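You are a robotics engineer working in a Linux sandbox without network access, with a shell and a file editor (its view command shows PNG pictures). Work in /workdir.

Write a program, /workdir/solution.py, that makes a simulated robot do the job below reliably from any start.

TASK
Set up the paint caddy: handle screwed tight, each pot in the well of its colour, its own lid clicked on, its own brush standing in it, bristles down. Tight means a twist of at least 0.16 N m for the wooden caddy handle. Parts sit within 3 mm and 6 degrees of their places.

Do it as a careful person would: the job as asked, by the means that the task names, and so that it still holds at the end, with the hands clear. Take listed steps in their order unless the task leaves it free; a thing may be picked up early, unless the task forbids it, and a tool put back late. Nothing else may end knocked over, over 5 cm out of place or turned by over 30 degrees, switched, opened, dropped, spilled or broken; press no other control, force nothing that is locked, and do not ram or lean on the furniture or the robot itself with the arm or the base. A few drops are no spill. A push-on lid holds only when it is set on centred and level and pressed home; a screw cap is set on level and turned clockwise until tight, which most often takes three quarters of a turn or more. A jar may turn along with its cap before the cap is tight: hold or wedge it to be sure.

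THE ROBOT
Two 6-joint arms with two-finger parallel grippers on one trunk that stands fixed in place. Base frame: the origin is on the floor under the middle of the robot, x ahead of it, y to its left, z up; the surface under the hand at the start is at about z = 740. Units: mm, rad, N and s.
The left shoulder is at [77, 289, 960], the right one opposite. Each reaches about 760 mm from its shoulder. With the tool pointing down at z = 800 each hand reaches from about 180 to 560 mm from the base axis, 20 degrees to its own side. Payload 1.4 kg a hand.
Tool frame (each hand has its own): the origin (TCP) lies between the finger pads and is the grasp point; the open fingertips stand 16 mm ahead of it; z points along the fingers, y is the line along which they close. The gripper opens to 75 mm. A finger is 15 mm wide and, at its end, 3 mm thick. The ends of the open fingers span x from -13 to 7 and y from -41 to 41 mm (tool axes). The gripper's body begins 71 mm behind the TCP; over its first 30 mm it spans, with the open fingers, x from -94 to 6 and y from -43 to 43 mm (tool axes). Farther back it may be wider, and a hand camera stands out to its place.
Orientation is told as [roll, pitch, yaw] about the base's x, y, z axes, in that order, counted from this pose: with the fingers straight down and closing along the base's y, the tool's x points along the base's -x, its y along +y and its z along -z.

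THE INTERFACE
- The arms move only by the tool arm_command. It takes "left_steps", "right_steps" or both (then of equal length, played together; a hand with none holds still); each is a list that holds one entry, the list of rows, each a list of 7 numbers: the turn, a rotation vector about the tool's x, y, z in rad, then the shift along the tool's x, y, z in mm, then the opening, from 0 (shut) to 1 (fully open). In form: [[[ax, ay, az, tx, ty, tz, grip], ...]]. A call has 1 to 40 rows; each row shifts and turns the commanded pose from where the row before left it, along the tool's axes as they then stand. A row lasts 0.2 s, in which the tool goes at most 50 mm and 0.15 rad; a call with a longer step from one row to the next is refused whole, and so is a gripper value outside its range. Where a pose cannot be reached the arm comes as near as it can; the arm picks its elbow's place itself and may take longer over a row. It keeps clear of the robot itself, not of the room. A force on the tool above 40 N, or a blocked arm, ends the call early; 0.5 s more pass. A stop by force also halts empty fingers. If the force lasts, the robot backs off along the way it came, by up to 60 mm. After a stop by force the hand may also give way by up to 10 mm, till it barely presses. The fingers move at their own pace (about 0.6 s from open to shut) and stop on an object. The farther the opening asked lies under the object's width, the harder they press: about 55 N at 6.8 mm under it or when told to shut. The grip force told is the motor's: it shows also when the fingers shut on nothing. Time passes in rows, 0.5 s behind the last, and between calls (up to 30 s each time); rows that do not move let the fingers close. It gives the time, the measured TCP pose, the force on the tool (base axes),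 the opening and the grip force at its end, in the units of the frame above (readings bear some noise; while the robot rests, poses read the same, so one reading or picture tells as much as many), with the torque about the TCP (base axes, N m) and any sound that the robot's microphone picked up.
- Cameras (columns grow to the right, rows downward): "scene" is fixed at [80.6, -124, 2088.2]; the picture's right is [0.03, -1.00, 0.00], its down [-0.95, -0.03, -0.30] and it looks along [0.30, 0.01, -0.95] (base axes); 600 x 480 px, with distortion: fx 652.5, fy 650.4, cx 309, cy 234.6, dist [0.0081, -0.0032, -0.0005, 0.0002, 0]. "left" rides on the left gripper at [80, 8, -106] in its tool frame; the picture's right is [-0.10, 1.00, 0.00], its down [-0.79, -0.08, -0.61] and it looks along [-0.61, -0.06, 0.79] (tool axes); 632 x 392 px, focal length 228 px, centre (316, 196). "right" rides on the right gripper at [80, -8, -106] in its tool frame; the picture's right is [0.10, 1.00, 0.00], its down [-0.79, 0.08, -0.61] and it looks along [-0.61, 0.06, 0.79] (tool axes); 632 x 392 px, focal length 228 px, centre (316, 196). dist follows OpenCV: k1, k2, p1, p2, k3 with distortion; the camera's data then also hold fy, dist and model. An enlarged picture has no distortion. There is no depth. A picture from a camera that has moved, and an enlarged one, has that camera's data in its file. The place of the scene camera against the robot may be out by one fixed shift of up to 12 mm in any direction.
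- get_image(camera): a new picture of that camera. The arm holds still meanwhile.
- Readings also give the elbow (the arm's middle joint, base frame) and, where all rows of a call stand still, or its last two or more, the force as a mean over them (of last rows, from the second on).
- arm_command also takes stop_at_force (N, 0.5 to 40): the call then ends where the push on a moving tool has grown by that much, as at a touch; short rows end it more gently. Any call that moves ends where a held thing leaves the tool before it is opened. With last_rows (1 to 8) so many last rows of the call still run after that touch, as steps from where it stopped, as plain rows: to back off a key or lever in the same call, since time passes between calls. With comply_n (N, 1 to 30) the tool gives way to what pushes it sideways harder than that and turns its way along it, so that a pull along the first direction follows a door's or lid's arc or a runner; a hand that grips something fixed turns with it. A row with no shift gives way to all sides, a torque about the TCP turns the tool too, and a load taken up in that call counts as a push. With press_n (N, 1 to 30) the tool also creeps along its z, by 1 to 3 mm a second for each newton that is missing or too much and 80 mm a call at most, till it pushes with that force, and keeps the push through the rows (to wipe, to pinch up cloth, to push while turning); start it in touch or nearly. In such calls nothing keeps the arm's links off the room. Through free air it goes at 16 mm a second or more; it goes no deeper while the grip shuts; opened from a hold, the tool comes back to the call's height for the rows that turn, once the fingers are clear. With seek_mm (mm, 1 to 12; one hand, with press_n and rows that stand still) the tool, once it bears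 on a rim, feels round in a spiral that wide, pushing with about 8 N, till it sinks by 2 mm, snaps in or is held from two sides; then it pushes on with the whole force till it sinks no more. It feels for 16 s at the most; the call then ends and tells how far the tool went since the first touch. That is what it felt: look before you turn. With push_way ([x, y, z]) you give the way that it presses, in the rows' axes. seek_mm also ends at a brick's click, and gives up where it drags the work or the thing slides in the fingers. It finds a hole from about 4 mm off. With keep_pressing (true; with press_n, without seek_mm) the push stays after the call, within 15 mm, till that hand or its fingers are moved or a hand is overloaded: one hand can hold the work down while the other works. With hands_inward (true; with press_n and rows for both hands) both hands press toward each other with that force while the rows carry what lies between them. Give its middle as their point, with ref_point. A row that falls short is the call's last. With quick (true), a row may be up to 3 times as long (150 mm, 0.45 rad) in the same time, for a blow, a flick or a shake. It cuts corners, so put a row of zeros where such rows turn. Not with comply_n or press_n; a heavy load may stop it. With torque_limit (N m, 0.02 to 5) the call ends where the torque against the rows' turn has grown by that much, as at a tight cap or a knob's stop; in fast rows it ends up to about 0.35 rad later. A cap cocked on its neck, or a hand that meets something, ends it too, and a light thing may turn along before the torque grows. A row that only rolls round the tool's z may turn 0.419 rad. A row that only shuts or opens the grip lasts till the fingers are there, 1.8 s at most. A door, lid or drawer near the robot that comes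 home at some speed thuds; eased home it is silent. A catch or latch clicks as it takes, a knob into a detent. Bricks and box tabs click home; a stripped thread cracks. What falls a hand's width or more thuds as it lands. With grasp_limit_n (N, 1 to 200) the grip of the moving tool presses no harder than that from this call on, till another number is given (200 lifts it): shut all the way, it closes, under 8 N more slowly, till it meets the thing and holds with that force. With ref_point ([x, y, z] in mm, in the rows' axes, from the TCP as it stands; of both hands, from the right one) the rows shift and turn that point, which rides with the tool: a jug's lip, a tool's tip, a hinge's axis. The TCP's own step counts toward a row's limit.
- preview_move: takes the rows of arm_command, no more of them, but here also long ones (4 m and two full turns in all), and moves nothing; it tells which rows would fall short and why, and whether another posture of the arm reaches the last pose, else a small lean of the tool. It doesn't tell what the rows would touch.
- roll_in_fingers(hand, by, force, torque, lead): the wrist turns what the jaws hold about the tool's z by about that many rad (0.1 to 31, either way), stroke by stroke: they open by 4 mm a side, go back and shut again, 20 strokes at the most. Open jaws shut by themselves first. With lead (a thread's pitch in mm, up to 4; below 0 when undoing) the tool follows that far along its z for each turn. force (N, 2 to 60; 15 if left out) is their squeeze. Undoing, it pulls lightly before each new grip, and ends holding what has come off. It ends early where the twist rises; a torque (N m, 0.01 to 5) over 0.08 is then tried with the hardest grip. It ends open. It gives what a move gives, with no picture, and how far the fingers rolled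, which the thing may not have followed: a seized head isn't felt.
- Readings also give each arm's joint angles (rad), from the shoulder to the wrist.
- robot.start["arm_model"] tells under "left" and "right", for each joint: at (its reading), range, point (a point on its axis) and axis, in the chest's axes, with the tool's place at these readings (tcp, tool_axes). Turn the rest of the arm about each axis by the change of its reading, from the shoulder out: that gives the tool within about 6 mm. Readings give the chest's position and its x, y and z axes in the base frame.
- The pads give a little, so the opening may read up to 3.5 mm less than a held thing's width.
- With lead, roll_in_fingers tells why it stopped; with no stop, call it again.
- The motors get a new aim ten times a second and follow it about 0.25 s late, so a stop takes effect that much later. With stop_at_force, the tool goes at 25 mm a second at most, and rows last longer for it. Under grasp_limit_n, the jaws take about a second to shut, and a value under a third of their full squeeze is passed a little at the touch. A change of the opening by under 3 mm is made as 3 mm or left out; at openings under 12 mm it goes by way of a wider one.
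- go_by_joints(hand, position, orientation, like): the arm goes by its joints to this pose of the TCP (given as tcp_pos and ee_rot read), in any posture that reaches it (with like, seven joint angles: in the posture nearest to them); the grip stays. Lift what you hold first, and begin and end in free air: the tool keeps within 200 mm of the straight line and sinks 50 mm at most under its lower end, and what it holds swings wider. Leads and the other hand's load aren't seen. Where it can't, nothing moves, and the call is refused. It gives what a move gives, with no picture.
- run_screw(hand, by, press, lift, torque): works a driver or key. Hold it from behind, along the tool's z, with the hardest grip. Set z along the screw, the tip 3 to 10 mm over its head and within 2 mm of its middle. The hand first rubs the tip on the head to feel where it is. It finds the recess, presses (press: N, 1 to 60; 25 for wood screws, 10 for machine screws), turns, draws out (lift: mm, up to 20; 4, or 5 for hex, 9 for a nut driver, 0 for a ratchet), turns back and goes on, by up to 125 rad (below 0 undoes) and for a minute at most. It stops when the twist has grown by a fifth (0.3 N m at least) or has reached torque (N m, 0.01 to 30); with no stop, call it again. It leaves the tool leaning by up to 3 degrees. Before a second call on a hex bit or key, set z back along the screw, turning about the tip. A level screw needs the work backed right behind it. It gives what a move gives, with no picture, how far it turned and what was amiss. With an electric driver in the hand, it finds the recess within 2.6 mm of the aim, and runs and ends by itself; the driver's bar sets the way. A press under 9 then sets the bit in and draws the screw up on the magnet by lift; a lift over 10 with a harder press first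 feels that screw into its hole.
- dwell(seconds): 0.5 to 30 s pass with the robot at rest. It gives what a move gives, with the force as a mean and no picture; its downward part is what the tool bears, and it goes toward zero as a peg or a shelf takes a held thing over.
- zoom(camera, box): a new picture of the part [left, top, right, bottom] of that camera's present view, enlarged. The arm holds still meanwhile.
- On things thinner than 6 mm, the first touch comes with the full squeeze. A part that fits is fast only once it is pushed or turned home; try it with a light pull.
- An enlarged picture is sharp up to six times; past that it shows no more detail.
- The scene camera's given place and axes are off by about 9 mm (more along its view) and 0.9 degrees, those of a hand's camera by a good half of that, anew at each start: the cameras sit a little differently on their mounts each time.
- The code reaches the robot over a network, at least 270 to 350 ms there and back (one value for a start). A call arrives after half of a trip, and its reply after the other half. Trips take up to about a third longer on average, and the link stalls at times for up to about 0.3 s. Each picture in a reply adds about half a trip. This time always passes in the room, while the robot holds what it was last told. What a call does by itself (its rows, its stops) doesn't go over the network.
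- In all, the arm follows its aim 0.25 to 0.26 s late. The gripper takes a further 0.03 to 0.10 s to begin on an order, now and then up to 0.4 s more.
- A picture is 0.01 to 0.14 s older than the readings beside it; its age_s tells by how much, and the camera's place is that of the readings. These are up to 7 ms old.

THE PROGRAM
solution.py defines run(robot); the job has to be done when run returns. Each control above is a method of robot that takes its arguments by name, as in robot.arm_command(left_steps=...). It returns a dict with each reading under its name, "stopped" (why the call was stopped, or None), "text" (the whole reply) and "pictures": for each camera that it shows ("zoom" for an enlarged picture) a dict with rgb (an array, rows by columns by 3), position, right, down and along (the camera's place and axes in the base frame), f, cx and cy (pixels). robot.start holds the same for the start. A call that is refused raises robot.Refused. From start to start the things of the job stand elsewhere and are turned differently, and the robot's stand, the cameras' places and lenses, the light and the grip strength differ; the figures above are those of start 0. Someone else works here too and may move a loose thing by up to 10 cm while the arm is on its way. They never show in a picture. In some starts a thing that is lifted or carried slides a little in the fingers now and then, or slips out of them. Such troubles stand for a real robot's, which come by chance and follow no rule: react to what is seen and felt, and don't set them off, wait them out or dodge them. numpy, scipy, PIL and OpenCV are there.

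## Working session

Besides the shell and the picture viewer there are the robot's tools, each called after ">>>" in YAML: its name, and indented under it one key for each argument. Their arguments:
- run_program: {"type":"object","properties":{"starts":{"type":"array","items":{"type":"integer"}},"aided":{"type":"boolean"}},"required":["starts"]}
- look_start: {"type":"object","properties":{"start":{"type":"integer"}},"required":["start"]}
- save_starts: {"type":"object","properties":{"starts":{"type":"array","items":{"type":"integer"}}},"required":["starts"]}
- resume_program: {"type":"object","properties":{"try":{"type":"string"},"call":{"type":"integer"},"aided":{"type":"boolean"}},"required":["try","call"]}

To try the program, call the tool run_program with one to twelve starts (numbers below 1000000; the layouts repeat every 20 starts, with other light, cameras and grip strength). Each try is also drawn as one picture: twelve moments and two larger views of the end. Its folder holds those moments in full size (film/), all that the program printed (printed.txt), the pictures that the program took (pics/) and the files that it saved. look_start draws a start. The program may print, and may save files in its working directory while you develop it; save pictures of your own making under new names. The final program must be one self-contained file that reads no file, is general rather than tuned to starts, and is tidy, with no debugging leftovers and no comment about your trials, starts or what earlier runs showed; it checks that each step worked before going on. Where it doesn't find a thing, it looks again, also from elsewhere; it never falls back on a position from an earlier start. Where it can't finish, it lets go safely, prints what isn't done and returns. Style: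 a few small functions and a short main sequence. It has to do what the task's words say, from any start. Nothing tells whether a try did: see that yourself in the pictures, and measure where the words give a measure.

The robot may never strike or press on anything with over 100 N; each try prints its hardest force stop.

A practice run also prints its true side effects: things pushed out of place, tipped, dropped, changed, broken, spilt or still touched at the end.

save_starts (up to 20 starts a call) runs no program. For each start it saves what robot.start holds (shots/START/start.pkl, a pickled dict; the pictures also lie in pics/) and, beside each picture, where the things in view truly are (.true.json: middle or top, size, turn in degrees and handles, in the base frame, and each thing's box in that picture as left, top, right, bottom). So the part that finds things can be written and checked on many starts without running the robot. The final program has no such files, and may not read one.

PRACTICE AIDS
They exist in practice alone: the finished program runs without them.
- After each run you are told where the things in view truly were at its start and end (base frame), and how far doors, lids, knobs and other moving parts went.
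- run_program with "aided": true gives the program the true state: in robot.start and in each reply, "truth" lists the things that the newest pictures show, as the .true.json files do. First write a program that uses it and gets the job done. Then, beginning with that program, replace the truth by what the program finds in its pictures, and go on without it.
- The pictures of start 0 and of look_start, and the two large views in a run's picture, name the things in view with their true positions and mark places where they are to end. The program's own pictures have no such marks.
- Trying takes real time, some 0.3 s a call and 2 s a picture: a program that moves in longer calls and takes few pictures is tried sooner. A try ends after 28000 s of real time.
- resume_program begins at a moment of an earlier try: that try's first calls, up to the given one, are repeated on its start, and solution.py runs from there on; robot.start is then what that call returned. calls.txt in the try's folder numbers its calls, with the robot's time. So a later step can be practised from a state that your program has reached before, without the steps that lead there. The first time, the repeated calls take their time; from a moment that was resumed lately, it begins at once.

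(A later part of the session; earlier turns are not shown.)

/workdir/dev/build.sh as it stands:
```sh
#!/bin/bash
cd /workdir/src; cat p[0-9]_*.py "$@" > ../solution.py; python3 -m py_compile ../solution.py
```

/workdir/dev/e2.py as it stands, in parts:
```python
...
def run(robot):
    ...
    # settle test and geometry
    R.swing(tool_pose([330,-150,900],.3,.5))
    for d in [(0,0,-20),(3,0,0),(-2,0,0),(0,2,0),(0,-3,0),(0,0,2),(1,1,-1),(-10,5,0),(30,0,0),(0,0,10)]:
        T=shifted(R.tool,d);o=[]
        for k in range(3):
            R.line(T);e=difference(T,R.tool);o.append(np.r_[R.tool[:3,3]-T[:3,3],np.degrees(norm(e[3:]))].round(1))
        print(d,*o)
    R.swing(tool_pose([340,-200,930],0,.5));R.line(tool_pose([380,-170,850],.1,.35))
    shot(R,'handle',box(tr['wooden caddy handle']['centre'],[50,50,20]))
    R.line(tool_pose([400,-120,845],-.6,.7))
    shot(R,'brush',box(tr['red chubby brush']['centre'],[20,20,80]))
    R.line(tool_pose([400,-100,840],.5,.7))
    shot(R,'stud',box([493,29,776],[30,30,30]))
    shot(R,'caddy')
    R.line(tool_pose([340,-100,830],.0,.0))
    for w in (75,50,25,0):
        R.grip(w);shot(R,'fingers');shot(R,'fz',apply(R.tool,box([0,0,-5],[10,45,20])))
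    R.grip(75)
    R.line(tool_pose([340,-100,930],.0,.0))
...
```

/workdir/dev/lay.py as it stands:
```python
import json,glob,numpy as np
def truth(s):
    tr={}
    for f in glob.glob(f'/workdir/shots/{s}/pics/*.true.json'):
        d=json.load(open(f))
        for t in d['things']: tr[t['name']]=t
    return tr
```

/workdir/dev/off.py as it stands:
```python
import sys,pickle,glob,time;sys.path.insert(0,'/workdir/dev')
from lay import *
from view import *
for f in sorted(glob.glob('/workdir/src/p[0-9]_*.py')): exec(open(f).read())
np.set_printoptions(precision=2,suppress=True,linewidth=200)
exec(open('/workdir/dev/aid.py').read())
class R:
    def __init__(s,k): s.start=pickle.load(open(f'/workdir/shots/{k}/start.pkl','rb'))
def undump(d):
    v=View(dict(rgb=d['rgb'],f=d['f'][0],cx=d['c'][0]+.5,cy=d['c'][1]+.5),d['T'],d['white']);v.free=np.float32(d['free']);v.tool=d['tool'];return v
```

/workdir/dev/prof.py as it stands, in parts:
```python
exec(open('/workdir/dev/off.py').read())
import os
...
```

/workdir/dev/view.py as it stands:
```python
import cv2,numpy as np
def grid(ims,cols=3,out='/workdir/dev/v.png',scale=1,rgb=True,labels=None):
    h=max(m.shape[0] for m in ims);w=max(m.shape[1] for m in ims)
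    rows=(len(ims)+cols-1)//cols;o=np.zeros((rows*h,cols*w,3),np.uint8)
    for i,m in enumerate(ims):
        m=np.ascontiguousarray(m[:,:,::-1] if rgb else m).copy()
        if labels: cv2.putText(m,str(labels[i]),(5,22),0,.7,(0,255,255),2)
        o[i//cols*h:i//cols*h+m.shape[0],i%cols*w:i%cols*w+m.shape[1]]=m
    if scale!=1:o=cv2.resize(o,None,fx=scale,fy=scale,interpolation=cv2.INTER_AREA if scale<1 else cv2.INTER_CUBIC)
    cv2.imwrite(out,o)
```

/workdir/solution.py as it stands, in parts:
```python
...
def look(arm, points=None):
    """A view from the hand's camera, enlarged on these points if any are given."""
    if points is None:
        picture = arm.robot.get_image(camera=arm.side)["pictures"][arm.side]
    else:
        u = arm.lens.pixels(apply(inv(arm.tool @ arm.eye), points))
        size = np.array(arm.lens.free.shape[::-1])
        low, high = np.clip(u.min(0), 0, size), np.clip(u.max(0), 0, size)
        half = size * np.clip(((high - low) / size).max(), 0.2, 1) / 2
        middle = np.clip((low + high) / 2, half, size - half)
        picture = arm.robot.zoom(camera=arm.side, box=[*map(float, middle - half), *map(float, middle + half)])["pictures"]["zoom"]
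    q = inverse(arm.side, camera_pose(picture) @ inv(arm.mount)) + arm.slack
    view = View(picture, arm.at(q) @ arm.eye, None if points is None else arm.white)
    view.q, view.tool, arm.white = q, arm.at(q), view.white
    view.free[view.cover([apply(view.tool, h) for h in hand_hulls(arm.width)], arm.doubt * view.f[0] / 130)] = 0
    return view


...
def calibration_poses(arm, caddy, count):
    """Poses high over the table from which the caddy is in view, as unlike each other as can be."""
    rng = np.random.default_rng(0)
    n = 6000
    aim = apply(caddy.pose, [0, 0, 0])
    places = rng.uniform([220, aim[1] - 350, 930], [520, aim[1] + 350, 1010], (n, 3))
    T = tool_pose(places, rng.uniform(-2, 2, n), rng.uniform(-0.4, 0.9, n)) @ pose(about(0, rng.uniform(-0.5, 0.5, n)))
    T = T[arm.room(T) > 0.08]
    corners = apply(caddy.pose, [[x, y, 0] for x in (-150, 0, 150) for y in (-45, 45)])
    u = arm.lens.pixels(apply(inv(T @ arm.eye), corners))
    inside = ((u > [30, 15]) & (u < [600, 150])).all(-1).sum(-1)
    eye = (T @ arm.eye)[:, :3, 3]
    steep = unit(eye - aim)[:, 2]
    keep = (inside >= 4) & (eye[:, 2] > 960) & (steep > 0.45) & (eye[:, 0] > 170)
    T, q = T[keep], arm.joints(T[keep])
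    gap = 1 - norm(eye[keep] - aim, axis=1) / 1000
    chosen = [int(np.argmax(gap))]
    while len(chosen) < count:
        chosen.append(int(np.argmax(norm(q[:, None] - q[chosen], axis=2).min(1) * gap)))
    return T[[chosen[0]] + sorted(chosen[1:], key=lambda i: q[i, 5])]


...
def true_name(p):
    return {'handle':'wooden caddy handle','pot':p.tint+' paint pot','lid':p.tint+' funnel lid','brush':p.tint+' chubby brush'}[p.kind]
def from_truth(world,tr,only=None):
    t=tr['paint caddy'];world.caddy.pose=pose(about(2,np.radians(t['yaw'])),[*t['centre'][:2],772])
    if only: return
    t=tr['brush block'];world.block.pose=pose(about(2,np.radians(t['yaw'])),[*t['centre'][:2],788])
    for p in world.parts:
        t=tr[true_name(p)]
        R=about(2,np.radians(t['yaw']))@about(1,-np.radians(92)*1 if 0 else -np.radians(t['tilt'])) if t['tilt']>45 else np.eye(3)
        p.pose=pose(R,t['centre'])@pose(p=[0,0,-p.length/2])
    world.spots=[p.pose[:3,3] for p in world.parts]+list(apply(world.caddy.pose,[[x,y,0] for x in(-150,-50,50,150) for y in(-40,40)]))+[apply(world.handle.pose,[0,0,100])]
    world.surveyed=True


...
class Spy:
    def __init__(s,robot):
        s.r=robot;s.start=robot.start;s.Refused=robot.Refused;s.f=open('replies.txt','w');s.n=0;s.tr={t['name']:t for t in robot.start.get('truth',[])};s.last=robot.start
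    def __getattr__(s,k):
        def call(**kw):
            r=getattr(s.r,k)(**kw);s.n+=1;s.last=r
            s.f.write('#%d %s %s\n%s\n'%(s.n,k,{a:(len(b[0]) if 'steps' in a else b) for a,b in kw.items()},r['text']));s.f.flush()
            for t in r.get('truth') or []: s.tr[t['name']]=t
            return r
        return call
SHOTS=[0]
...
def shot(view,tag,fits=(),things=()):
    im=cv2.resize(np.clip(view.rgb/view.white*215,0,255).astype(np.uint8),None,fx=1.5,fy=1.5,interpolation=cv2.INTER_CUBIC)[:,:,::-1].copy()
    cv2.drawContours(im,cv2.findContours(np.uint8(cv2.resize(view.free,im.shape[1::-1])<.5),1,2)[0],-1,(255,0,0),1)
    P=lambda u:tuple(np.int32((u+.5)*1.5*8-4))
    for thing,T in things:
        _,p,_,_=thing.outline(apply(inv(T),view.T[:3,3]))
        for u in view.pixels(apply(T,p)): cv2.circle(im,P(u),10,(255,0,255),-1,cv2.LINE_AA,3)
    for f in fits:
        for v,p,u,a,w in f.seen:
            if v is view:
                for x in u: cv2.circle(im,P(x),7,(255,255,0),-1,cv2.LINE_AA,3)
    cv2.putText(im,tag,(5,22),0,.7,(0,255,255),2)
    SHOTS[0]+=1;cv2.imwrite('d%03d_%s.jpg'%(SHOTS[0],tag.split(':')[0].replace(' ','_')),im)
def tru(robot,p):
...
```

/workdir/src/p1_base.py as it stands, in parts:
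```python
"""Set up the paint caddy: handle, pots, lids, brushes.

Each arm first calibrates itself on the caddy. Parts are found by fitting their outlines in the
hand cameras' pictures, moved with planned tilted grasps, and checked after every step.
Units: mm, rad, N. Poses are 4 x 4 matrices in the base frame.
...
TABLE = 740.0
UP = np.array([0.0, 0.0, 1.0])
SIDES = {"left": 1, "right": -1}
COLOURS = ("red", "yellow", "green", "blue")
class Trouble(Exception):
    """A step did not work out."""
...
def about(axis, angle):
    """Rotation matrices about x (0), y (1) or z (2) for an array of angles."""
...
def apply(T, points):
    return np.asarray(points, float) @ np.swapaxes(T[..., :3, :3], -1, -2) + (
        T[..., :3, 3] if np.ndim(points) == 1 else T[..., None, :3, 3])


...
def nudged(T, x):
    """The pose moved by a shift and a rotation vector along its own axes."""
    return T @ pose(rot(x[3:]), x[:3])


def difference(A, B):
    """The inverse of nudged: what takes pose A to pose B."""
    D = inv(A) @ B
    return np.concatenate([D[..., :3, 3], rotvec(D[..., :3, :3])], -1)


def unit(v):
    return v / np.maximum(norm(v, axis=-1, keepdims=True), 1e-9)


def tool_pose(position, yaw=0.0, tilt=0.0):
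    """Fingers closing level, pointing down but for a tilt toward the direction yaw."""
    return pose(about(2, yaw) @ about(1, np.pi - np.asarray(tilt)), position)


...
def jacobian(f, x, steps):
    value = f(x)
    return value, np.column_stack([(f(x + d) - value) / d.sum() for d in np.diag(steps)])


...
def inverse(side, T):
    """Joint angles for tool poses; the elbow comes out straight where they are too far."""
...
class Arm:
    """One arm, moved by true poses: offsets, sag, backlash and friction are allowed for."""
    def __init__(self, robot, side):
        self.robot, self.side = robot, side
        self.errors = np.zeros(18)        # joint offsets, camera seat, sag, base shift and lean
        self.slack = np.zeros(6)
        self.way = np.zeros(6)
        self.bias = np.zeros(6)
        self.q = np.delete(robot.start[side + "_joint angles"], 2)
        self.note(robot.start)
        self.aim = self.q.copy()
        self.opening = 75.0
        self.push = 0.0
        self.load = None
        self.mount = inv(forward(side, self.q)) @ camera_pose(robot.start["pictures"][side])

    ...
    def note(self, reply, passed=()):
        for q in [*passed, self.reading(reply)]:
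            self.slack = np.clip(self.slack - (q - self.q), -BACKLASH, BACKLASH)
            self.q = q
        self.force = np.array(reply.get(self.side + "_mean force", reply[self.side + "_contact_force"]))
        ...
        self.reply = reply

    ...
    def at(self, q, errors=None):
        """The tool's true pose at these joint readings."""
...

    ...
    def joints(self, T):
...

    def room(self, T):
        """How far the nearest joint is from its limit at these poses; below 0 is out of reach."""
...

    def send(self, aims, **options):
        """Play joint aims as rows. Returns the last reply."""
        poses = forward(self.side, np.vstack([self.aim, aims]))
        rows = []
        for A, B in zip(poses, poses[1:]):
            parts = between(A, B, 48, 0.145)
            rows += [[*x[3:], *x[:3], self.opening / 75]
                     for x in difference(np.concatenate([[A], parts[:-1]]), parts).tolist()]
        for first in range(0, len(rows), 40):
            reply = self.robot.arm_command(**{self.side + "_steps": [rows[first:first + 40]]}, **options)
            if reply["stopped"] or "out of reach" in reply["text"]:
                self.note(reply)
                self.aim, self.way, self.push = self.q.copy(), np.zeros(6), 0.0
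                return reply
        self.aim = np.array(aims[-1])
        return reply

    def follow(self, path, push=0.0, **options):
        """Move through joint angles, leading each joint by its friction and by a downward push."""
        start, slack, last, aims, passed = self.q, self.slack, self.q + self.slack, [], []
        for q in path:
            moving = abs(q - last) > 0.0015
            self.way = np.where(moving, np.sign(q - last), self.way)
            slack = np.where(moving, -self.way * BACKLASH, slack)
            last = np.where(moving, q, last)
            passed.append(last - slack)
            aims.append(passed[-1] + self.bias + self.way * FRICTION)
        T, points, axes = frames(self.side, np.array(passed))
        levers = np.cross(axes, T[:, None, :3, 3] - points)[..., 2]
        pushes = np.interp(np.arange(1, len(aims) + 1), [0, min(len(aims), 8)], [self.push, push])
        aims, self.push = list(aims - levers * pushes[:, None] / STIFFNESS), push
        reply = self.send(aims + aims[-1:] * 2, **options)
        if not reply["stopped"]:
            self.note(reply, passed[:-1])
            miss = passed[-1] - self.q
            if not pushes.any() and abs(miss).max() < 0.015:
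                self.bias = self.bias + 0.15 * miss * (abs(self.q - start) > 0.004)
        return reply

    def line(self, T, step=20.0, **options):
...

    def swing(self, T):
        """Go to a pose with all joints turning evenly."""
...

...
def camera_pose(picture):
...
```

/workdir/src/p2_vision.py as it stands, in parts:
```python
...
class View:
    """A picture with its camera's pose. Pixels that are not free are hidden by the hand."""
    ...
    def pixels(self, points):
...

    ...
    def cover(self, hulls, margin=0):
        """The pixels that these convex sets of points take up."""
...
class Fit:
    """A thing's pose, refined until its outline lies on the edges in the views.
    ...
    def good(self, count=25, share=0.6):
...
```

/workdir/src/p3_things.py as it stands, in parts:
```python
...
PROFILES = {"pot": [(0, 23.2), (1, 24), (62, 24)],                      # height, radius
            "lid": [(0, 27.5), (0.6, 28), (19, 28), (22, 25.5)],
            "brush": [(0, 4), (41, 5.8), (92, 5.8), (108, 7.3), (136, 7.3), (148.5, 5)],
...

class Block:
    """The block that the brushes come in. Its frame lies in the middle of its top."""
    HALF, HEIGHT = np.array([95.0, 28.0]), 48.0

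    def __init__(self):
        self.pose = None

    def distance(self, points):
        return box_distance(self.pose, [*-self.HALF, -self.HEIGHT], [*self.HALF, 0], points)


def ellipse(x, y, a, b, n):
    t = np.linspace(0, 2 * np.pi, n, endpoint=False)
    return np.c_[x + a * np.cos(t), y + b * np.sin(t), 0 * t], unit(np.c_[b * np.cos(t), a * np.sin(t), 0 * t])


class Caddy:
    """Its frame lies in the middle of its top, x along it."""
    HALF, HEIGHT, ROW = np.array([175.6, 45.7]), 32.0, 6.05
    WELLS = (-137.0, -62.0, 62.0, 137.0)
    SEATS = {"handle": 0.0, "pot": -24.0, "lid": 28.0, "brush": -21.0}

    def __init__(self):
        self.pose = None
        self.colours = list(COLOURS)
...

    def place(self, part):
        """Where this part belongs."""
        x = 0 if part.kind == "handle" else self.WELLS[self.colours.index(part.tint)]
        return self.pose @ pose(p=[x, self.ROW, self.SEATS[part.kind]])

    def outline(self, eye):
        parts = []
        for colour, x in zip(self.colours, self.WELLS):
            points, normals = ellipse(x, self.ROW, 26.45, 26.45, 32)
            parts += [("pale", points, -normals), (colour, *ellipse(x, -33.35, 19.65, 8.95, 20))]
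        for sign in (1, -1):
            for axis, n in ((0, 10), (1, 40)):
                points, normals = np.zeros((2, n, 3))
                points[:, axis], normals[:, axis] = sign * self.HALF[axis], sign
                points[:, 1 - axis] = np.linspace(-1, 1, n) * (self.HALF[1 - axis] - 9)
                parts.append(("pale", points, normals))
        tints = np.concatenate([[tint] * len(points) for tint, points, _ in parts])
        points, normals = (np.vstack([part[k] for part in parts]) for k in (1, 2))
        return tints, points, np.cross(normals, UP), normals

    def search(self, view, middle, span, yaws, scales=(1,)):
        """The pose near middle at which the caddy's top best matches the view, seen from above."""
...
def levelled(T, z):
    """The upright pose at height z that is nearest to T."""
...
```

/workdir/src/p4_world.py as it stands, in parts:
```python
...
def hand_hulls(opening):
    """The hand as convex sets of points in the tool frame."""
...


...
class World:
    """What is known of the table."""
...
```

```bash
cd /workdir; cp -r src src_old1; python3 - <<'E'
import re
p='src/p1_base.py';s=open(p).read()
old=s[s.index("        for first in range(0, len(rows), 40):"):s.index("    def follow(self")]
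new='''        for first in range(0, len(rows), 40):
            reply = self.robot.arm_command(**{self.side + "_steps": [rows[first:first + 40]]}, **options)
            self.heard += " ".join(line for line in reply["text"].splitlines() if line.startswith("heard"))
            if reply["stopped"]:
                self.note(reply)
                self.aim, self.way, self.push = self.q.copy(), np.zeros(6), 0.0
                return reply
        self.aim = np.array(aims[-1])
        return reply

'''
s=s.replace(old,new)
s=s.replace('''            if not pushes.any() and abs(miss).max() < 0.015:
                self.bias = self.bias + 0.15 * miss * (abs(self.q - start) > 0.004)
''','''            if not pushes.any() and abs(miss).max() < 0.015:
                self.bias = self.bias + 0.15 * miss * (abs(self.q - start) > 0.004)
''')
s=s.replace('''        self.load = None
        self.mount''','''        self.heard = ""
        self.load, self.held = None, None      # the part in the fingers, its pose in the tool frame
        self.mount''')
open(p,'w').write(s)

p='src/p3_things.py';s=open(p).read()
old=s[s.index("class Block:"):s.index("def ellipse(")]
new='''class Box:
    """A wooden box. Its frame lies in the middle of its top, x along it."""
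    pose = None

    def depth(self, p):
        return np.maximum((abs(p[..., :2]) - self.HALF).max(-1), abs(p[..., 2] + self.HEIGHT / 2) - self.HEIGHT / 2)

    def distance(self, points):
        return self.depth(apply(inv(self.pose), points))

    def hull(self, T=None):
        corners = np.array(list(product((-1, 1), (-1, 1), (-1, 0)))) * [*self.HALF, self.HEIGHT]
        return apply(self.pose if T is None else T, corners)


class Block(Box):
    """The block that the brushes come in."""
    HALF, HEIGHT = np.array([95.0, 28.0]), 48.0
    kind, tint, name = "block", "brown", "brush block"

    def outline(self, eye):
        half, middle, axes, rows = np.r_[self.HALF, self.HEIGHT / 2], -UP * self.HEIGHT / 2, np.eye(3), []
        for k, signs in product(range(3), product((-1, 1), repeat=2)):
            faces = np.delete(axes, k, 0) * np.array(signs)[:, None]
            edge = middle + faces.sum(0) * half
            if np.prod(faces @ (eye - edge)) < 0:
                rows += [(edge + axes[k] * t, axes[k], unit(faces.sum(0))) for t in np.arange(5 - half[k], half[k] - 4, 4)]
        return (np.array([self.tint] * len(rows)), *(np.array(column) for column in zip(*rows)))


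'''
s=s.replace(old,new)
old=s[s.index("class Caddy:"):s.index("    def place(self, part)")]
new='''class Caddy(Box):
    HALF, HEIGHT, ROW = np.array([175.6, 45.7]), 32.0, 6.05
    WELLS = dict(zip(COLOURS, (-137.0, -62.0, 62.0, 137.0)))
    SEATS = {"handle": 0.0, "pot": -24.0, "lid": 28.0, "brush": -21.0}
    kind, name = "caddy", "caddy"

'''
s=s.replace(old,new)
s=s.replace('''        x = 0 if part.kind == "handle" else self.WELLS[self.colours.index(part.tint)]
        return self.pose @ pose(p=[x, self.ROW, self.SEATS[part.kind]])''','''        return self.pose @ pose(p=[self.WELLS.get(part.tint, 0), self.ROW, self.SEATS[part.kind]])''')
s=s.replace("zip(self.colours, self.WELLS)","self.WELLS.items()")
s=s.replace('"lid": [(0, 27.5), (0.6, 28), (19, 28), (22, 25.5)]','"lid": [(0, 27.3), (0.6, 27.8), (19.6, 27.8), (22, 25.7)]')
open(p,'w').write(s)
E
cat > src/p5_cal.py <<'E'


# ---------------------------------------------------------------- looking and calibrating

def look(arm, points=None):
    """A view from the hand's camera, enlarged on these points if any are given."""
    if points is None:
        picture = arm.robot.get_image(camera=arm.side)["pictures"][arm.side]
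    else:
        u = arm.lens.pixels(apply(inv(arm.tool @ arm.eye), points))
        size = np.array(arm.lens.free.shape[::-1])
        low, high = np.clip(u.min(0), 0, size), np.clip(u.max(0), 0, size)
        half = (size - 0.01) * np.clip(((high - low) / size).max(), 0.2, 1) / 2
        middle = np.clip((low + high) / 2, half, size - half)
        box = np.r_[middle - half, middle + half].tolist()
        picture = arm.robot.zoom(camera=arm.side, box=box)["pictures"]["zoom"]
    q = inverse(arm.side, camera_pose(picture) @ inv(arm.mount)) + arm.slack
    view = View(picture, arm.at(q) @ arm.eye, None if points is None else arm.white)
    view.q, view.tool, arm.white = q, arm.at(q), view.white
    view.free[view.cover([apply(view.tool, h) for h in hand_hulls(arm.width)], arm.doubt * view.f[0] / 130)] = 0
    return view


def fan(arm):
    """Poses high over the arm's half of the table, from which its camera sweeps it."""
    s = SIDES[arm.side]
    return [tool_pose([x, y * s, 1000], yaw * s, tilt) for x, y, yaw, tilt in
            ((280, 450, 0.2, 0), (450, 450, 0.3, 0), (470, 400, 0, 0.45),
             (470, 100, 0, 0.45), (420, 100, -0.2, 0.1), (280, 100, -0.2, 0))]


def parking(arm):
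    s = SIDES[arm.side]
    return tool_pose([250, 500 * s, 1040], 0.7 * s, 0.2)


def spot_caddy(world, view, anywhere):
    """Search a view for the caddy, near its last place or anywhere, and fit it freely."""
    caddy = world.caddy
    if anywhere:
        guess = caddy.search(view, (480, view.T[1, 3]), (220, 420), np.radians(np.arange(0, 360, 8)), (0.92, 1.08))
    else:
        yaws = np.arctan2(caddy.pose[1, 0], caddy.pose[0, 0]) + np.linspace(-0.2, 0.2, 7)
        guess = caddy.search(view, caddy.pose[:3, 3], (110, 110), yaws, (0.88, 1, 1.14))
    return Fit(caddy, [view], guess, [30] * 3 + [0.1] * 3, 20)


def find_caddy(world):
    for arm in world.arms:
        for T in fan(arm)[::-1]:
            arm.swing(T)
            view = look(arm)
            fit = spot_caddy(world, view, True)
            shot(view, 'find: %d %.2f' % (fit.count, fit.share), [fit], [(world.caddy, fit.pose)])  # DEV
            if fit.good(130, 0.75):
                world.caddy.pose = levelled(fit.pose, TABLE + Caddy.HEIGHT)
                return arm
        arm.swing(parking(arm))
    raise Trouble("the caddy is not to be seen")


def solve_errors(arm, sightings, caddy, freedom):
    """Fit the arm's errors, and the caddy's place on the table as far as it is free, to the sightings.

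    A sighting holds joint readings, the caddy in the camera's frame and its covariance.
    """
    Q, seen, covariances = (np.array(column) for column in zip(*sightings))
    spread = np.r_[[0.03, 0.015, 0.015, 0.05, 0.05, 0.05], [7] * 3, [0.006] * 3, 0.2, [10, 10, 15], [0.015] * 2,
                   np.array([100, 100, 0.3]) * freedom]

    def placed(x):
        return nudged(caddy, [x[18], x[19], 0, 0, 0, x[20]])

    def misses(x, dq=0):
        return difference(seen, inv(arm.at(Q + dq, x[:18]) @ nudged(arm.mount, x[6:12])) @ placed(x))

    x = np.r_[arm.errors, 0, 0, 0]
    loose = np.stack([misses(x, dq) - misses(x) for dq in np.eye(6) * 0.001], -1)
    weights = inv(np.linalg.cholesky(2 * covariances + loose @ loose.swapaxes(1, 2)))
    for _ in range(4):
        miss, J = jacobian(lambda x: np.r_[(weights @ misses(x)[..., None]).ravel(), x / spread], x, spread * 1e-3)
        x = x - spread * np.linalg.lstsq(J * spread, miss, rcond=None)[0]
    arm.errors = x[:18]
    return placed(x), norm(miss[:-len(x)].reshape(-1, 6), axis=1)


def calibration_poses(arm, caddy, count):
    """Poses high over the table from which the caddy is in view, as unlike each other as can be."""
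    rng, n, aim = np.random.default_rng(0), 8000, caddy.pose[:3, 3]
    places = rng.uniform([220, aim[1] - 350, 940], [520, aim[1] + 350, 1020], (n, 3))
    T = tool_pose(places, rng.uniform(-2, 2, n), rng.uniform(-0.4, 0.9, n)) @ pose(about(0, rng.uniform(-0.5, 0.5, n)))
    T = T[(arm.room(T) > 0.08) & (T[:, 1, 3] * SIDES[arm.side] > -150)]
    corners = apply(caddy.pose, [[x, y, 0] for x in (-150, 0, 150) for y in (-45, 45)])
    u = arm.lens.pixels(apply(inv(T @ arm.eye), corners))
    inside = ((u > [30, 15]) & (u < [600, 150])).all(-1).sum(-1)
    eye = (T @ arm.eye)[:, :3, 3]
    keep = (inside >= 4) & (eye[:, 2] > 970) & (unit(eye - aim)[:, 2] > 0.45) & (eye[:, 0] > 170)
    T, q, near = T[keep], arm.joints(T[keep]), 1 - norm(eye[keep] - aim, axis=1) / 1000
    chosen = [int(np.argmax(near))]
    while len(chosen) < count:
        chosen.append(int(np.argmax(norm(q[:, None] - q[chosen], axis=2).min(1) * near)))
    return T[[chosen[0]] + sorted(chosen[1:], key=lambda i: q[i, 5])]


def sight_caddy(world, arm):
    """Look at the caddy from many poses, fitting the arm's errors on the way. None if they disagree."""
    sightings, misses = [], [np.inf]
    for T in calibration_poses(arm, world.caddy, 11):
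        arm.swing(T)
        view = look(arm)
        fit = spot_caddy(world, view, False)
        shot(view, 'cal: %d %.2f' % (fit.count, fit.share), [fit], [(world.caddy, fit.pose)])  # DEV
        if fit.good(90, 0.75):
            sightings.append((view.q, inv(view.T) @ fit.pose, fit.covariance))
            world.caddy.pose, misses = solve_errors(arm, sightings, world.caddy.pose, 1)
    arm.swing(parking(arm))
    print('cal', arm.side, misses, world.caddy.pose[:2, 3], np.degrees(arm.errors[:6]), arm.errors[6:9], arm.errors[12:16], np.degrees(arm.errors[16:]))  # DEV
    return sightings if len(sightings) >= 6 and max(misses) < 4 else None


def calibrate(world):
    """Calibrate the arms in turn until both have seen the caddy in one place."""
    for arm in world.arms:
        arm.swing(parking(arm))
    first, before = world.arms.index(find_caddy(world)), None
    for turn in range(first, first + 6):
        arm = world.arms[turn % 2]
        sightings = sight_caddy(world, arm)
        if sightings:
            arm.doubt = 1
            if before is not None and (abs(difference(before, world.caddy.pose)) < [25] * 3 + [0.07] * 3).all():
                world.caddy.pose, _ = solve_errors(arm, sightings, before, 1e-4)
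                return
            before = world.caddy.pose
        else:
            before = None
            finder = find_caddy(world)
            finder.swing(parking(finder))
    raise Trouble("the arms could not be calibrated")


def make_arms(robot):
    arms = [Arm(robot, side) for side in SIDES]
    for arm in arms:
        arm.lens, arm.doubt = View(robot.start["pictures"][arm.side], np.eye(4)), 12
        arm.white = arm.lens.white
    return arms
E
cat > dev/aid.py <<'E'

def true_name(p):
    if p.kind in ('caddy','block'): return {'caddy':'paint caddy','block':'brush block'}[p.kind]
    return {'handle':'wooden caddy handle','pot':p.tint+' paint pot','lid':p.tint+' funnel lid','brush':p.tint+' chubby brush'}[p.kind]
def from_truth(world,tr,only=None):
    t=tr['paint caddy'];world.caddy.pose=pose(about(2,np.radians(t['yaw'])),[*t['centre'][:2],772])
    if only: return
    t=tr['brush block'];world.block.pose=pose(about(2,np.radians(t['yaw'])),[*t['centre'][:2],788])
    for p in world.parts:
        t=tr[true_name(p)]
        R=about(2,np.radians(t['yaw']))@about(1,-np.radians(t['tilt'])) if t['tilt']>45 else np.eye(3)
        p.pose=pose(R,t['centre'])@pose(p=[0,0,-p.length/2])
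    world.spots=[p.pose[:3,3] for p in world.parts]+list(apply(world.caddy.pose,[[x,y,0] for x in(-150,-50,50,150) for y in(-40,40)]))+[apply(world.handle.pose,[0,0,100])]
    world.surveyed=True


import pickle, time
np.set_printoptions(precision=1,suppress=True,linewidth=200)
class Spy:
    def __init__(s,robot):
        SPY.append(s)
        s.r=robot;s.start=robot.start;s.Refused=robot.Refused;s.f=open('replies.txt','w');s.n=0;s.tr={t['name']:t for t in robot.start.get('truth',[])};s.last=robot.start
    def __getattr__(s,k):
        def call(**kw):
            r=getattr(s.r,k)(**kw);s.n+=1;s.last=r
            s.f.write('#%d %s %s\n%s\n'%(s.n,k,{a:(len(b[0]) if 'steps' in a else b) for a,b in kw.items()},r['text']));s.f.flush()
            for t in r.get('truth') or []: s.tr[t['name']]=t
            if r['stopped']: print('   STOPPED',r['stopped'])
            for l in r['text'].split('\n'):
                if l.startswith('heard') or 'reach' in l or 'short' in l: print('   !',l[:200])
            return r
        return call
SPY=[];SHOTS=[0]
_print=print
def print(*a):
    with open('log.txt','a') as f: _print('#%d'%(SPY[0].n if SPY else 0),*a,file=f)
if 'truth' in globals(): print=_print
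def shot(view,tag,fits=(),things=()):
    im=cv2.resize(np.clip(view.rgb/view.white*215,0,255).astype(np.uint8),None,fx=1.5,fy=1.5,interpolation=cv2.INTER_CUBIC)[:,:,::-1].copy()
    cv2.drawContours(im,cv2.findContours(np.uint8(cv2.resize(view.free,im.shape[1::-1])<.5),1,2)[0],-1,(255,0,0),1)
    P=lambda u:tuple(np.int32((u+.5)*1.5*8-4))
    for thing,T in things:
        _,p,_,_=thing.outline(apply(inv(T),view.T[:3,3]))
        for u in view.pixels(apply(T,p)): cv2.circle(im,P(u),10,(255,0,255),-1,cv2.LINE_AA,3)
    for f in fits:
        for v,p,u,a,w in f.seen:
            if v is view:
                for x in u: cv2.circle(im,P(x),7,(255,255,0),-1,cv2.LINE_AA,3)
    cv2.putText(im,tag,(5,22),0,.7,(0,255,255),2)
    if 'truth' in globals(): return im
    cv2.imwrite('d%03d_%s.jpg'%(SPY[0].n,tag.split(':')[0].replace(' ','_')),im)
def tru(p):
    t=SPY[0].tr.get(true_name(p))
    return t and (t['centre'],t['yaw'],t['tilt'])
VIEWS=[]
def dump(v): return dict(rgb=v.rgb,T=v.T,f=v.f,c=v.centre,white=v.white,tool=v.tool,free=v.free>0)
def ypr(T): return round(np.degrees(np.arctan2(T[1,0],T[0,0])),1)
E
cat > dev/e10.py <<'E'

def run(robot):
    robot=Spy(robot);world=World(make_arms(robot))
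    calibrate(world)
    print('caddy',world.caddy.pose[:3,3],ypr(world.caddy.pose),tru(world.caddy))
    for arm in world.arms:
        print(arm.side,np.degrees(arm.errors[:6]), arm.errors[6:9], arm.errors[12:16], np.degrees(arm.errors[16:]))
        for T in fan(arm):
            arm.swing(T);v=look(arm);VIEWS.append(dump(v));shot(v,'fan')
        arm.swing(parking(arm))
    pickle.dump((VIEWS,world.caddy.pose,robot.tr),open('views.pkl','wb'))
E
cat > dev/t.py <<'E'
exec(open('/workdir/dev/off.py').read())
for s in range(20):
    w=World(make_arms(R(s)));from_truth(w,truth(s))
    o=[]
    for a in w.arms:
        if s==0: print(a.room(np.array(fan(a)+[parking(a)])))
        try: P=calibration_poses(a,w.caddy,11);o.append((P[:,1,3].min().round(),P[:,1,3].max().round(),a.joints(P).std(0).round(2)))
        except Exception as e:o.append(repr(e))
    print(s,o)
E
python3 dev/t.py; dev/build.sh ../dev/aid.py ../dev/e10.py
```

```text
[ 0.1 -0.4  0.5  0.4 -0.1  0.1  0.1]
[ 0.1 -0.4  0.5  0.4 -0.1  0.1  0.1]
0 [(np.float64(-115.0), np.float64(189.0), array([0.4, 0.4, 0.5, 0.4, 0.5, 1. ])), (np.float64(-278.0), np.float64(25.0), array([0.4, 0.4, 0.6, 0.4, 0.5, 1.1]))]
1 [(np.float64(-28.0), np.float64(353.0), array([0.4, 0.4, 0.5, 0.4, 0.5, 1.1])), (np.float64(-256.0), np.float64(127.0), array([0.4, 0.5, 0.6, 0.4, 0.5, 1.2]))]
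2 [(np.float64(-47.0), np.float64(242.0), array([0.5, 0.4, 0.5, 0.2, 0.5, 1. ])), (np.float64(-212.0), np.float64(107.0), array([0.3, 0.5, 0.6, 0.3, 0.5, 1. ]))]
3 [(np.float64(-54.0), np.float64(265.0), array([0.5, 0.5, 0.5, 0.3, 0.5, 1.1])), (np.float64(-219.0), np.float64(71.0), array([0.4, 0.5, 0.6, 0.3, 0.5, 1. ]))]
4 [(np.float64(-68.0), np.float64(236.0), array([0.4, 0.4, 0.5, 0.4, 0.5, 1. ])), (np.float64(-219.0), np.float64(58.0), array([0.4, 0.5, 0.6, 0.4, 0.5, 1.1]))]
5 [(np.float64(7.0), np.float64(264.0), array([0.5, 0.4, 0.5, 0.2, 0.5, 1. ])), (np.float64(-178.0), np.float64(56.0), array([0.3, 0.4, 0.5, 0.3, 0.5, 0.9]))]
6 [(np.float64(-131.0), np.float64(126.0), array([0.3, 0.3, 0.4, 0.3, 0.4, 0.9])), (np.float64(-435.0), np.float64(14.0), array([0.4, 0.4, 0.5, 0.2, 0.6, 1.2]))]
7 [(np.float64(-118.0), np.float64(203.0), array([0.4, 0.4, 0.5, 0.3, 0.5, 1. ])), (np.float64(-362.0), np.float64(36.0), array([0.4, 0.5, 0.6, 0.3, 0.5, 1.1]))]
8 [(np.float64(-137.0), np.float64(39.0), array([0.2, 0.3, 0.5, 0.3, 0.5, 1. ])), (np.float64(-555.0), np.float64(-91.0), array([0.5, 0.4, 0.5, 0.3, 0.5, 1. ]))]
9 [(np.float64(-23.0), np.float64(320.0), array([0.4, 0.4, 0.6, 0.3, 0.4, 1.1])), (np.float64(-286.0), np.float64(75.0), array([0.4, 0.4, 0.5, 0.4, 0.5, 1. ]))]
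10 [(np.float64(-41.0), np.float64(314.0), array([0.4, 0.4, 0.5, 0.3, 0.5, 1.1])), (np.float64(-95.0), np.float64(108.0), array([0.3, 0.3, 0.5, 0.4, 0.5, 0.8]))]
11 [(np.float64(-36.0), np.float64(359.0), array([0.5, 0.4, 0.5, 0.4, 0.5, 1. ])), (np.float64(-216.0), np.float64(126.0), array([0.4, 0.5, 0.6, 0.3, 0.5, 1. ]))]
12 [(np.float64(6.0), np.float64(327.0), array([0.4, 0.5, 0.5, 0.3, 0.4, 0.9])), (np.float64(-305.0), np.float64(28.0), array([0.4, 0.4, 0.5, 0.4, 0.5, 1. ]))]
13 [(np.float64(23.0), np.float64(394.0), array([0.4, 0.5, 0.6, 0.3, 0.4, 1.2])), (np.float64(-246.0), np.float64(98.0), array([0.3, 0.3, 0.5, 0.4, 0.4, 1. ]))]
14 [(np.float64(47.0), np.float64(507.0), array([0.5, 0.4, 0.5, 0.4, 0.5, 1.1])), (np.float64(-74.0), np.float64(149.0), array([0.2, 0.3, 0.5, 0.4, 0.5, 1. ]))]
15 [(np.float64(-13.0), np.float64(319.0), array([0.5, 0.4, 0.5, 0.3, 0.5, 1.1])), (np.float64(-121.0), np.float64(128.0), array([0.3, 0.3, 0.5, 0.4, 0.5, 0.9]))]
16 [(np.float64(-46.0), np.float64(301.0), array([0.4, 0.5, 0.5, 0.3, 0.5, 1.1])), (np.float64(-190.0), np.float64(88.0), array([0.3, 0.4, 0.6, 0.4, 0.5, 1. ]))]
17 [(np.float64(-15.0), np.float64(289.0), array([0.4, 0.4, 0.5, 0.4, 0.5, 1.1])), (np.float64(-252.0), np.float64(88.0), array([0.3, 0.5, 0.6, 0.4, 0.5, 1.1]))]
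18 [(np.float64(-11.0), np.float64(305.0), array([0.5, 0.4, 0.5, 0.3, 0.5, 0.9])), (np.float64(-206.0), np.float64(134.0), array([0.4, 0.4, 0.5, 0.4, 0.5, 0.9]))]
19 [(np.float64(-93.0), np.float64(274.0), array([0.5, 0.5, 0.6, 0.3, 0.5, 1. ])), (np.float64(-304.0), np.float64(64.0), array([0.4, 0.5, 0.6, 0.4, 0.5, 1. ]))]
```

```bash
cd /workdir; cat > dev/t.py <<'E'
exec(open('/workdir/dev/off.py').read())
np.set_printoptions(precision=2)
a=make_arms(R(0))[0]
for x,y,z,yaw,t in [(280,450,980,.3,0),(400,450,980,.3,.15),(470,400,980,0,.45),(460,100,980,-.2,.45),(380,100,980,-.3,.15),(280,100,980,-.4,0),(250,500,1030,.7,.3),(230,500,1040,.7,.3),(330,560,980,.9,.3),(270,280,980,0,-.1)]:
    T=tool_pose([x,y,z],yaw,t);print((x,y,z,yaw,t),a.room(T).round(2),a.joints(T),(T@a.eye)[:3,3])
E
python3 dev/t.py
```

```text
(280, 450, 980, 0.3, 0) 0.15 [-0.56  0.13  1.67  1.33  1.57 -0.26] [ 201.06  434.43 1085.83]
(400, 450, 980, 0.3, 0.15) 0.21 [-0.41  0.41  1.29  1.27  1.55 -0.11] [ 306.8   430.03 1072.68]
(470, 400, 980, 0, 0.45) 0.56 [-0.26  0.33  1.45  0.92  1.46 -0.23] [ 351.91  408.46 1040.49]
(460, 100, 980, -0.2, 0.45) 0.52 [0.48 0.43 1.3  0.96 1.69 0.26] [ 345.95  131.75 1040.49]
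(380, 100, 980, -0.3, 0.15) 0.19 [0.55 0.44 1.26 1.29 1.61 0.24] [ 291.8   136.14 1072.68]
(280, 100, 980, -0.4, 0) 0.13 [0.69 0.25 1.53 1.35 1.57 0.29] [ 209.59  138.95 1085.83]
(250, 500, 1030, 0.7, 0.3) 0.25 [-0.81 -0.08  1.69  1.23  1.54 -0.11] [ 162.16  437.07 1107.46]
(230, 500, 1040, 0.7, 0.3) 0.21 [-0.87 -0.12  1.68  1.27  1.52 -0.16] [ 142.16  437.07 1117.46]
(330, 560, 980, 0.9, 0.3) 0.41 [-0.76  0.28  1.49  1.07  1.61  0.13] [ 256.41  480.88 1057.46]
(270, 280, 980, 0, -0.1) 0.08 [0.07 0.02 1.82 1.4  1.56 0.07] [ 200.95  288.46 1093.29]
```

```bash
cd /workdir; python3 - <<'E'
p='src/p5_cal.py';s=open(p).read()
s=s.replace('''    return [tool_pose([x, y * s, 1000], yaw * s, tilt) for x, y, yaw, tilt in
            ((280, 450, 0.2, 0), (450, 450, 0.3, 0), (470, 400, 0, 0.45),
             (470, 100, 0, 0.45), (420, 100, -0.2, 0.1), (280, 100, -0.2, 0))]''','''    return [tool_pose([x, y * s, 980], yaw * s, tilt) for x, y, yaw, tilt in
            ((280, 450, 0.3, 0), (400, 520, 0.6, 0.3), (490, 400, 0, 0.5), (400, 300, 0, 0.15),
             (490, 100, -0.2, 0.5), (380, 100, -0.3, 0.15), (280, 100, -0.4, 0))]''')
s=s.replace("tool_pose([250, 500 * s, 1040], 0.7 * s, 0.2)","tool_pose([240, 500 * s, 1040], 0.7 * s, 0.3)")
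s=s.replace("for T in fan(arm)[::-1]:","for T in np.roll(fan(arm), -3, 0):")
open(p,'w').write(s)
E
dev/build.sh ../dev/aid.py ../dev/e10.py
```

```text
(no output)
```

>>> run_program:
  starts: [6,8,13,14]
  aided: true

```text
start 6: the program ran to its end; ended at 179 s after 82 calls; force stops 0; side effects: none; picture: runs/015_start6/film.png
truly, at the start (base frame, mm): paint caddy middle [667.0, -200.0, 764.0], turned 93.0 degrees; red paint pot middle [392.0, 344.0, 771.0], turned 156.0 degrees; red chubby brush middle [455.0, -326.0, 822.0], turned -89.0 degrees; yellow paint pot middle [571.0, 241.0, 771.0], turned 22.0 degrees; yellow chubby brush middle [456.0, -372.0, 822.0], turned -89.0 degrees; green paint pot middle [608.0, 334.0, 771.0], turned -9.0 degrees; green chubby brush middle [457.0, -418.0, 822.0], turned -89.0 degrees; blue paint pot middle [543.0, 19.0, 771.0], turned 148.0 degrees; blue chubby brush middle [454.0, -280.0, 822.0], turned -89.0 degrees; wooden caddy handle middle [329.0, -241.0, 757.0], turned 123.0 degrees; red funnel lid middle [674.0, 129.0, 751.0], turned 85.0 degrees; yellow funnel lid middle [501.0, -84.0, 751.0], turned 98.0 degrees; green funnel lid middle [544.0, -179.0, 751.0], turned -41.0 degrees; blue funnel lid middle [380.0, 32.0, 751.0], turned 8.0 degrees; brush block middle [456.0, -349.0, 764.0], turned -89.0 degrees
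truly, at the end (base frame, mm): paint caddy middle [667.0, -200.0, 764.0], turned 93.0 degrees; red paint pot middle [392.0, 344.0, 771.0], turned 156.0 degrees; red chubby brush middle [455.0, -326.0, 822.0], turned -89.0 degrees; yellow paint pot middle [571.0, 241.0, 771.0], turned 22.0 degrees; yellow chubby brush middle [456.0, -372.0, 822.0], turned -89.0 degrees; green paint pot middle [608.0, 334.0, 771.0], turned -9.0 degrees; green chubby brush middle [457.0, -418.0, 822.0], turned -89.0 degrees; blue paint pot middle [543.0, 19.0, 771.0], turned 148.0 degrees; blue chubby brush middle [454.0, -280.0, 822.0], turned -89.0 degrees; wooden caddy handle middle [329.0, -241.0, 757.0], turned 123.0 degrees; red funnel lid middle [674.0, 129.0, 751.0], turned 85.0 degrees; yellow funnel lid middle [501.0, -84.0, 751.0], turned 98.0 degrees; green funnel lid middle [544.0, -179.0, 751.0], turned -41.0 degrees; blue funnel lid middle [380.0, 32.0, 751.0], turned 8.0 degrees; brush block middle [456.0, -349.0, 764.0], turned -89.0 degrees

start 8: the program ran to its end; ended at 186 s after 82 calls; force stops 0; side effects: none; picture: runs/015_start8/film.png
truly, at the start (base frame, mm): paint caddy middle [560.0, -290.0, 764.0], turned -91.0 degrees; red paint pot middle [309.0, 279.0, 771.0], turned 3.0 degrees; red chubby brush middle [460.0, -292.0, 822.0], turned -90.0 degrees; yellow paint pot middle [553.0, 188.0, 771.0], turned -124.0 degrees; yellow chubby brush middle [460.0, -338.0, 822.0], turned -90.0 degrees; green paint pot middle [637.0, 220.0, 771.0], turned -46.0 degrees; green chubby brush middle [460.0, -384.0, 822.0], turned -90.0 degrees; blue paint pot middle [512.0, 378.0, 771.0], turned 95.0 degrees; blue chubby brush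 middle [460.0, -246.0, 822.0], turned -90.0 degrees; wooden caddy handle middle [275.0, -122.0, 757.0], turned -98.0 degrees; red funnel lid middle [397.0, 109.0, 751.0], turned 151.0 degrees; yellow funnel lid middle [496.0, 85.0, 751.0], turned -169.0 degrees; green funnel lid middle [280.0, 42.0, 751.0], turned -127.0 degrees; blue funnel lid middle [496.0, -2.0, 751.0], turned -20.0 degrees; brush block middle [460.0, -315.0, 764.0], turned -90.0 degrees
truly, at the end (base frame, mm): paint caddy middle [560.0, -290.0, 764.0], turned -91.0 degrees; red paint pot middle [309.0, 279.0, 771.0], turned 3.0 degrees; red chubby brush middle [460.0, -292.0, 822.0], turned -90.0 degrees; yellow paint pot middle [553.0, 188.0, 771.0], turned -124.0 degrees; yellow chubby brush middle [460.0, -338.0, 822.0], turned -90.0 degrees; green paint pot middle [637.0, 220.0, 771.0], turned -46.0 degrees; green chubby brush middle [460.0, -384.0, 822.0], turned -90.0 degrees; blue paint pot middle [512.0, 378.0, 771.0], turned 95.0 degrees; blue chubby brush middle [460.0, -246.0, 822.0], turned -90.0 degrees; wooden caddy handle middle [275.0, -122.0, 757.0], turned -98.0 degrees; red funnel lid middle [397.0, 109.0, 751.0], turned 151.0 degrees; yellow funnel lid middle [496.0, 85.0, 751.0], turned -169.0 degrees; green funnel lid middle [280.0, 42.0, 751.0], turned -127.0 degrees; blue funnel lid middle [496.0, -2.0, 751.0], turned -20.0 degrees; brush block middle [460.0, -315.0, 764.0], turned -90.0 degrees

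start 13: the program ran to its end; ended at 189 s after 80 calls; force stops 0; side effects: none; picture: runs/015_start13/film.png
truly, at the start (base frame, mm): paint caddy middle [527.0, 79.0, 764.0], turned 122.0 degrees; red paint pot middle [279.0, 277.0, 771.0], turned -134.0 degrees; red chubby brush middle [547.0, -226.0, 822.0], turned -69.0 degrees; yellow paint pot middle [531.0, 411.0, 771.0], turned -8.0 degrees; yellow chubby brush middle [563.0, -269.0, 822.0], turned -69.0 degrees; green paint pot middle [654.0, 372.0, 771.0], turned -8.0 degrees; green chubby brush middle [579.0, -312.0, 822.0], turned -69.0 degrees; blue paint pot middle [336.0, 157.0, 771.0], turned -32.0 degrees; blue chubby brush middle [530.0, -183.0, 822.0], turned -69.0 degrees; wooden caddy handle middle [440.0, -153.0, 757.0], turned -111.0 degrees; red funnel lid middle [347.0, -236.0, 751.0], turned -159.0 degrees; yellow funnel lid middle [331.0, 397.0, 751.0], turned 131.0 degrees; green funnel lid middle [290.0, -112.0, 751.0], turned 116.0 degrees; blue funnel lid middle [313.0, 8.0, 751.0], turned -170.0 degrees; brush block middle [555.0, -248.0, 764.0], turned -69.0 degrees
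truly, at the end (base frame, mm): paint caddy middle [527.0, 79.0, 764.0], turned 122.0 degrees; red paint pot middle [279.0, 277.0, 771.0], turned -134.0 degrees; red chubby brush middle [547.0, -226.0, 822.0], turned -69.0 degrees; yellow paint pot middle [531.0, 411.0, 771.0], turned -8.0 degrees; yellow chubby brush middle [563.0, -269.0, 822.0], turned -69.0 degrees; green paint pot middle [654.0, 372.0, 771.0], turned -8.0 degrees; green chubby brush middle [579.0, -312.0, 822.0], turned -69.0 degrees; blue paint pot middle [336.0, 157.0, 771.0], turned -32.0 degrees; blue chubby brush middle [530.0, -183.0, 822.0], turned -69.0 degrees; wooden caddy handle middle [440.0, -153.0, 757.0], turned -111.0 degrees; red funnel lid middle [347.0, -236.0, 751.0], turned -159.0 degrees; yellow funnel lid middle [331.0, 397.0, 751.0], turned 131.0 degrees; green funnel lid middle [290.0, -112.0, 751.0], turned 116.0 degrees; blue funnel lid middle [313.0, 8.0, 751.0], turned -170.0 degrees

start 14: the program crashed; ended at 371 s after 142 calls; force stops 0; side effects: none; picture: runs/015_start14/film.png
truly, at the start (base frame, mm): paint caddy middle [430.0, 250.0, 764.0], turned -90.0 degrees; red paint pot middle [460.0, 508.0, 771.0], turned 3.0 degrees; red chubby brush middle [505.0, -41.0, 822.0], turned -58.0 degrees; yellow paint pot middle [574.0, 389.0, 771.0], turned 138.0 degrees; yellow chubby brush middle [529.0, -80.0, 822.0], turned -58.0 degrees; green paint pot middle [590.0, 672.0, 771.0], turned 2.0 degrees; green chubby brush middle [554.0, -119.0, 822.0], turned -58.0 degrees; blue paint pot middle [326.0, 155.0, 771.0], turned -77.0 degrees; blue chubby brush middle [480.0, -2.0, 822.0], turned -58.0 degrees; wooden caddy handle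 middle [363.0, -219.0, 757.0], turned 74.0 degrees; red funnel lid middle [587.0, 276.0, 751.0], turned 102.0 degrees; yellow funnel lid middle [230.0, 372.0, 751.0], turned -78.0 degrees; green funnel lid middle [367.0, -24.0, 751.0], turned -164.0 degrees; blue funnel lid middle [269.0, 249.0, 751.0], turned 119.0 degrees; brush block middle [517.0, -61.0, 764.0], turned -58.0 degrees; leaflet middle [752.0, 341.0, 873.0], turned -88.0 degrees
truly, at the end (base frame, mm): paint caddy middle [430.0, 250.0, 764.0], turned -90.0 degrees; red paint pot middle [460.0, 508.0, 771.0], turned 3.0 degrees; red chubby brush middle [505.0, -41.0, 822.0], turned -58.0 degrees; yellow paint pot middle [574.0, 389.0, 771.0], turned 138.0 degrees; yellow chubby brush middle [529.0, -80.0, 822.0], turned -58.0 degrees; green paint pot middle [590.0, 672.0, 771.0], turned 2.0 degrees; green chubby brush middle [554.0, -119.0, 822.0], turned -58.0 degrees; blue paint pot middle [326.0, 155.0, 771.0], turned -77.0 degrees; blue chubby brush middle [480.0, -2.0, 822.0], turned -58.0 degrees; wooden caddy handle middle [363.0, -219.0, 757.0], turned 74.0 degrees; red funnel lid middle [587.0, 276.0, 751.0], turned 102.0 degrees; yellow funnel lid middle [230.0, 372.0, 751.0], turned -78.0 degrees; green funnel lid middle [367.0, -24.0, 751.0], turned -164.0 degrees; blue funnel lid middle [269.0, 249.0, 751.0], turned 119.0 degrees
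Traceback (most recent call last):
  File "solution.py", line 1015, in run
    calibrate(world)
    ~~~~~~~~~^^^^^^^
  File "solution.py", line 783, in calibrate
    raise Trouble("the arms could not be calibrated")
<run_path>.Trouble: the arms could not be calibrated
```

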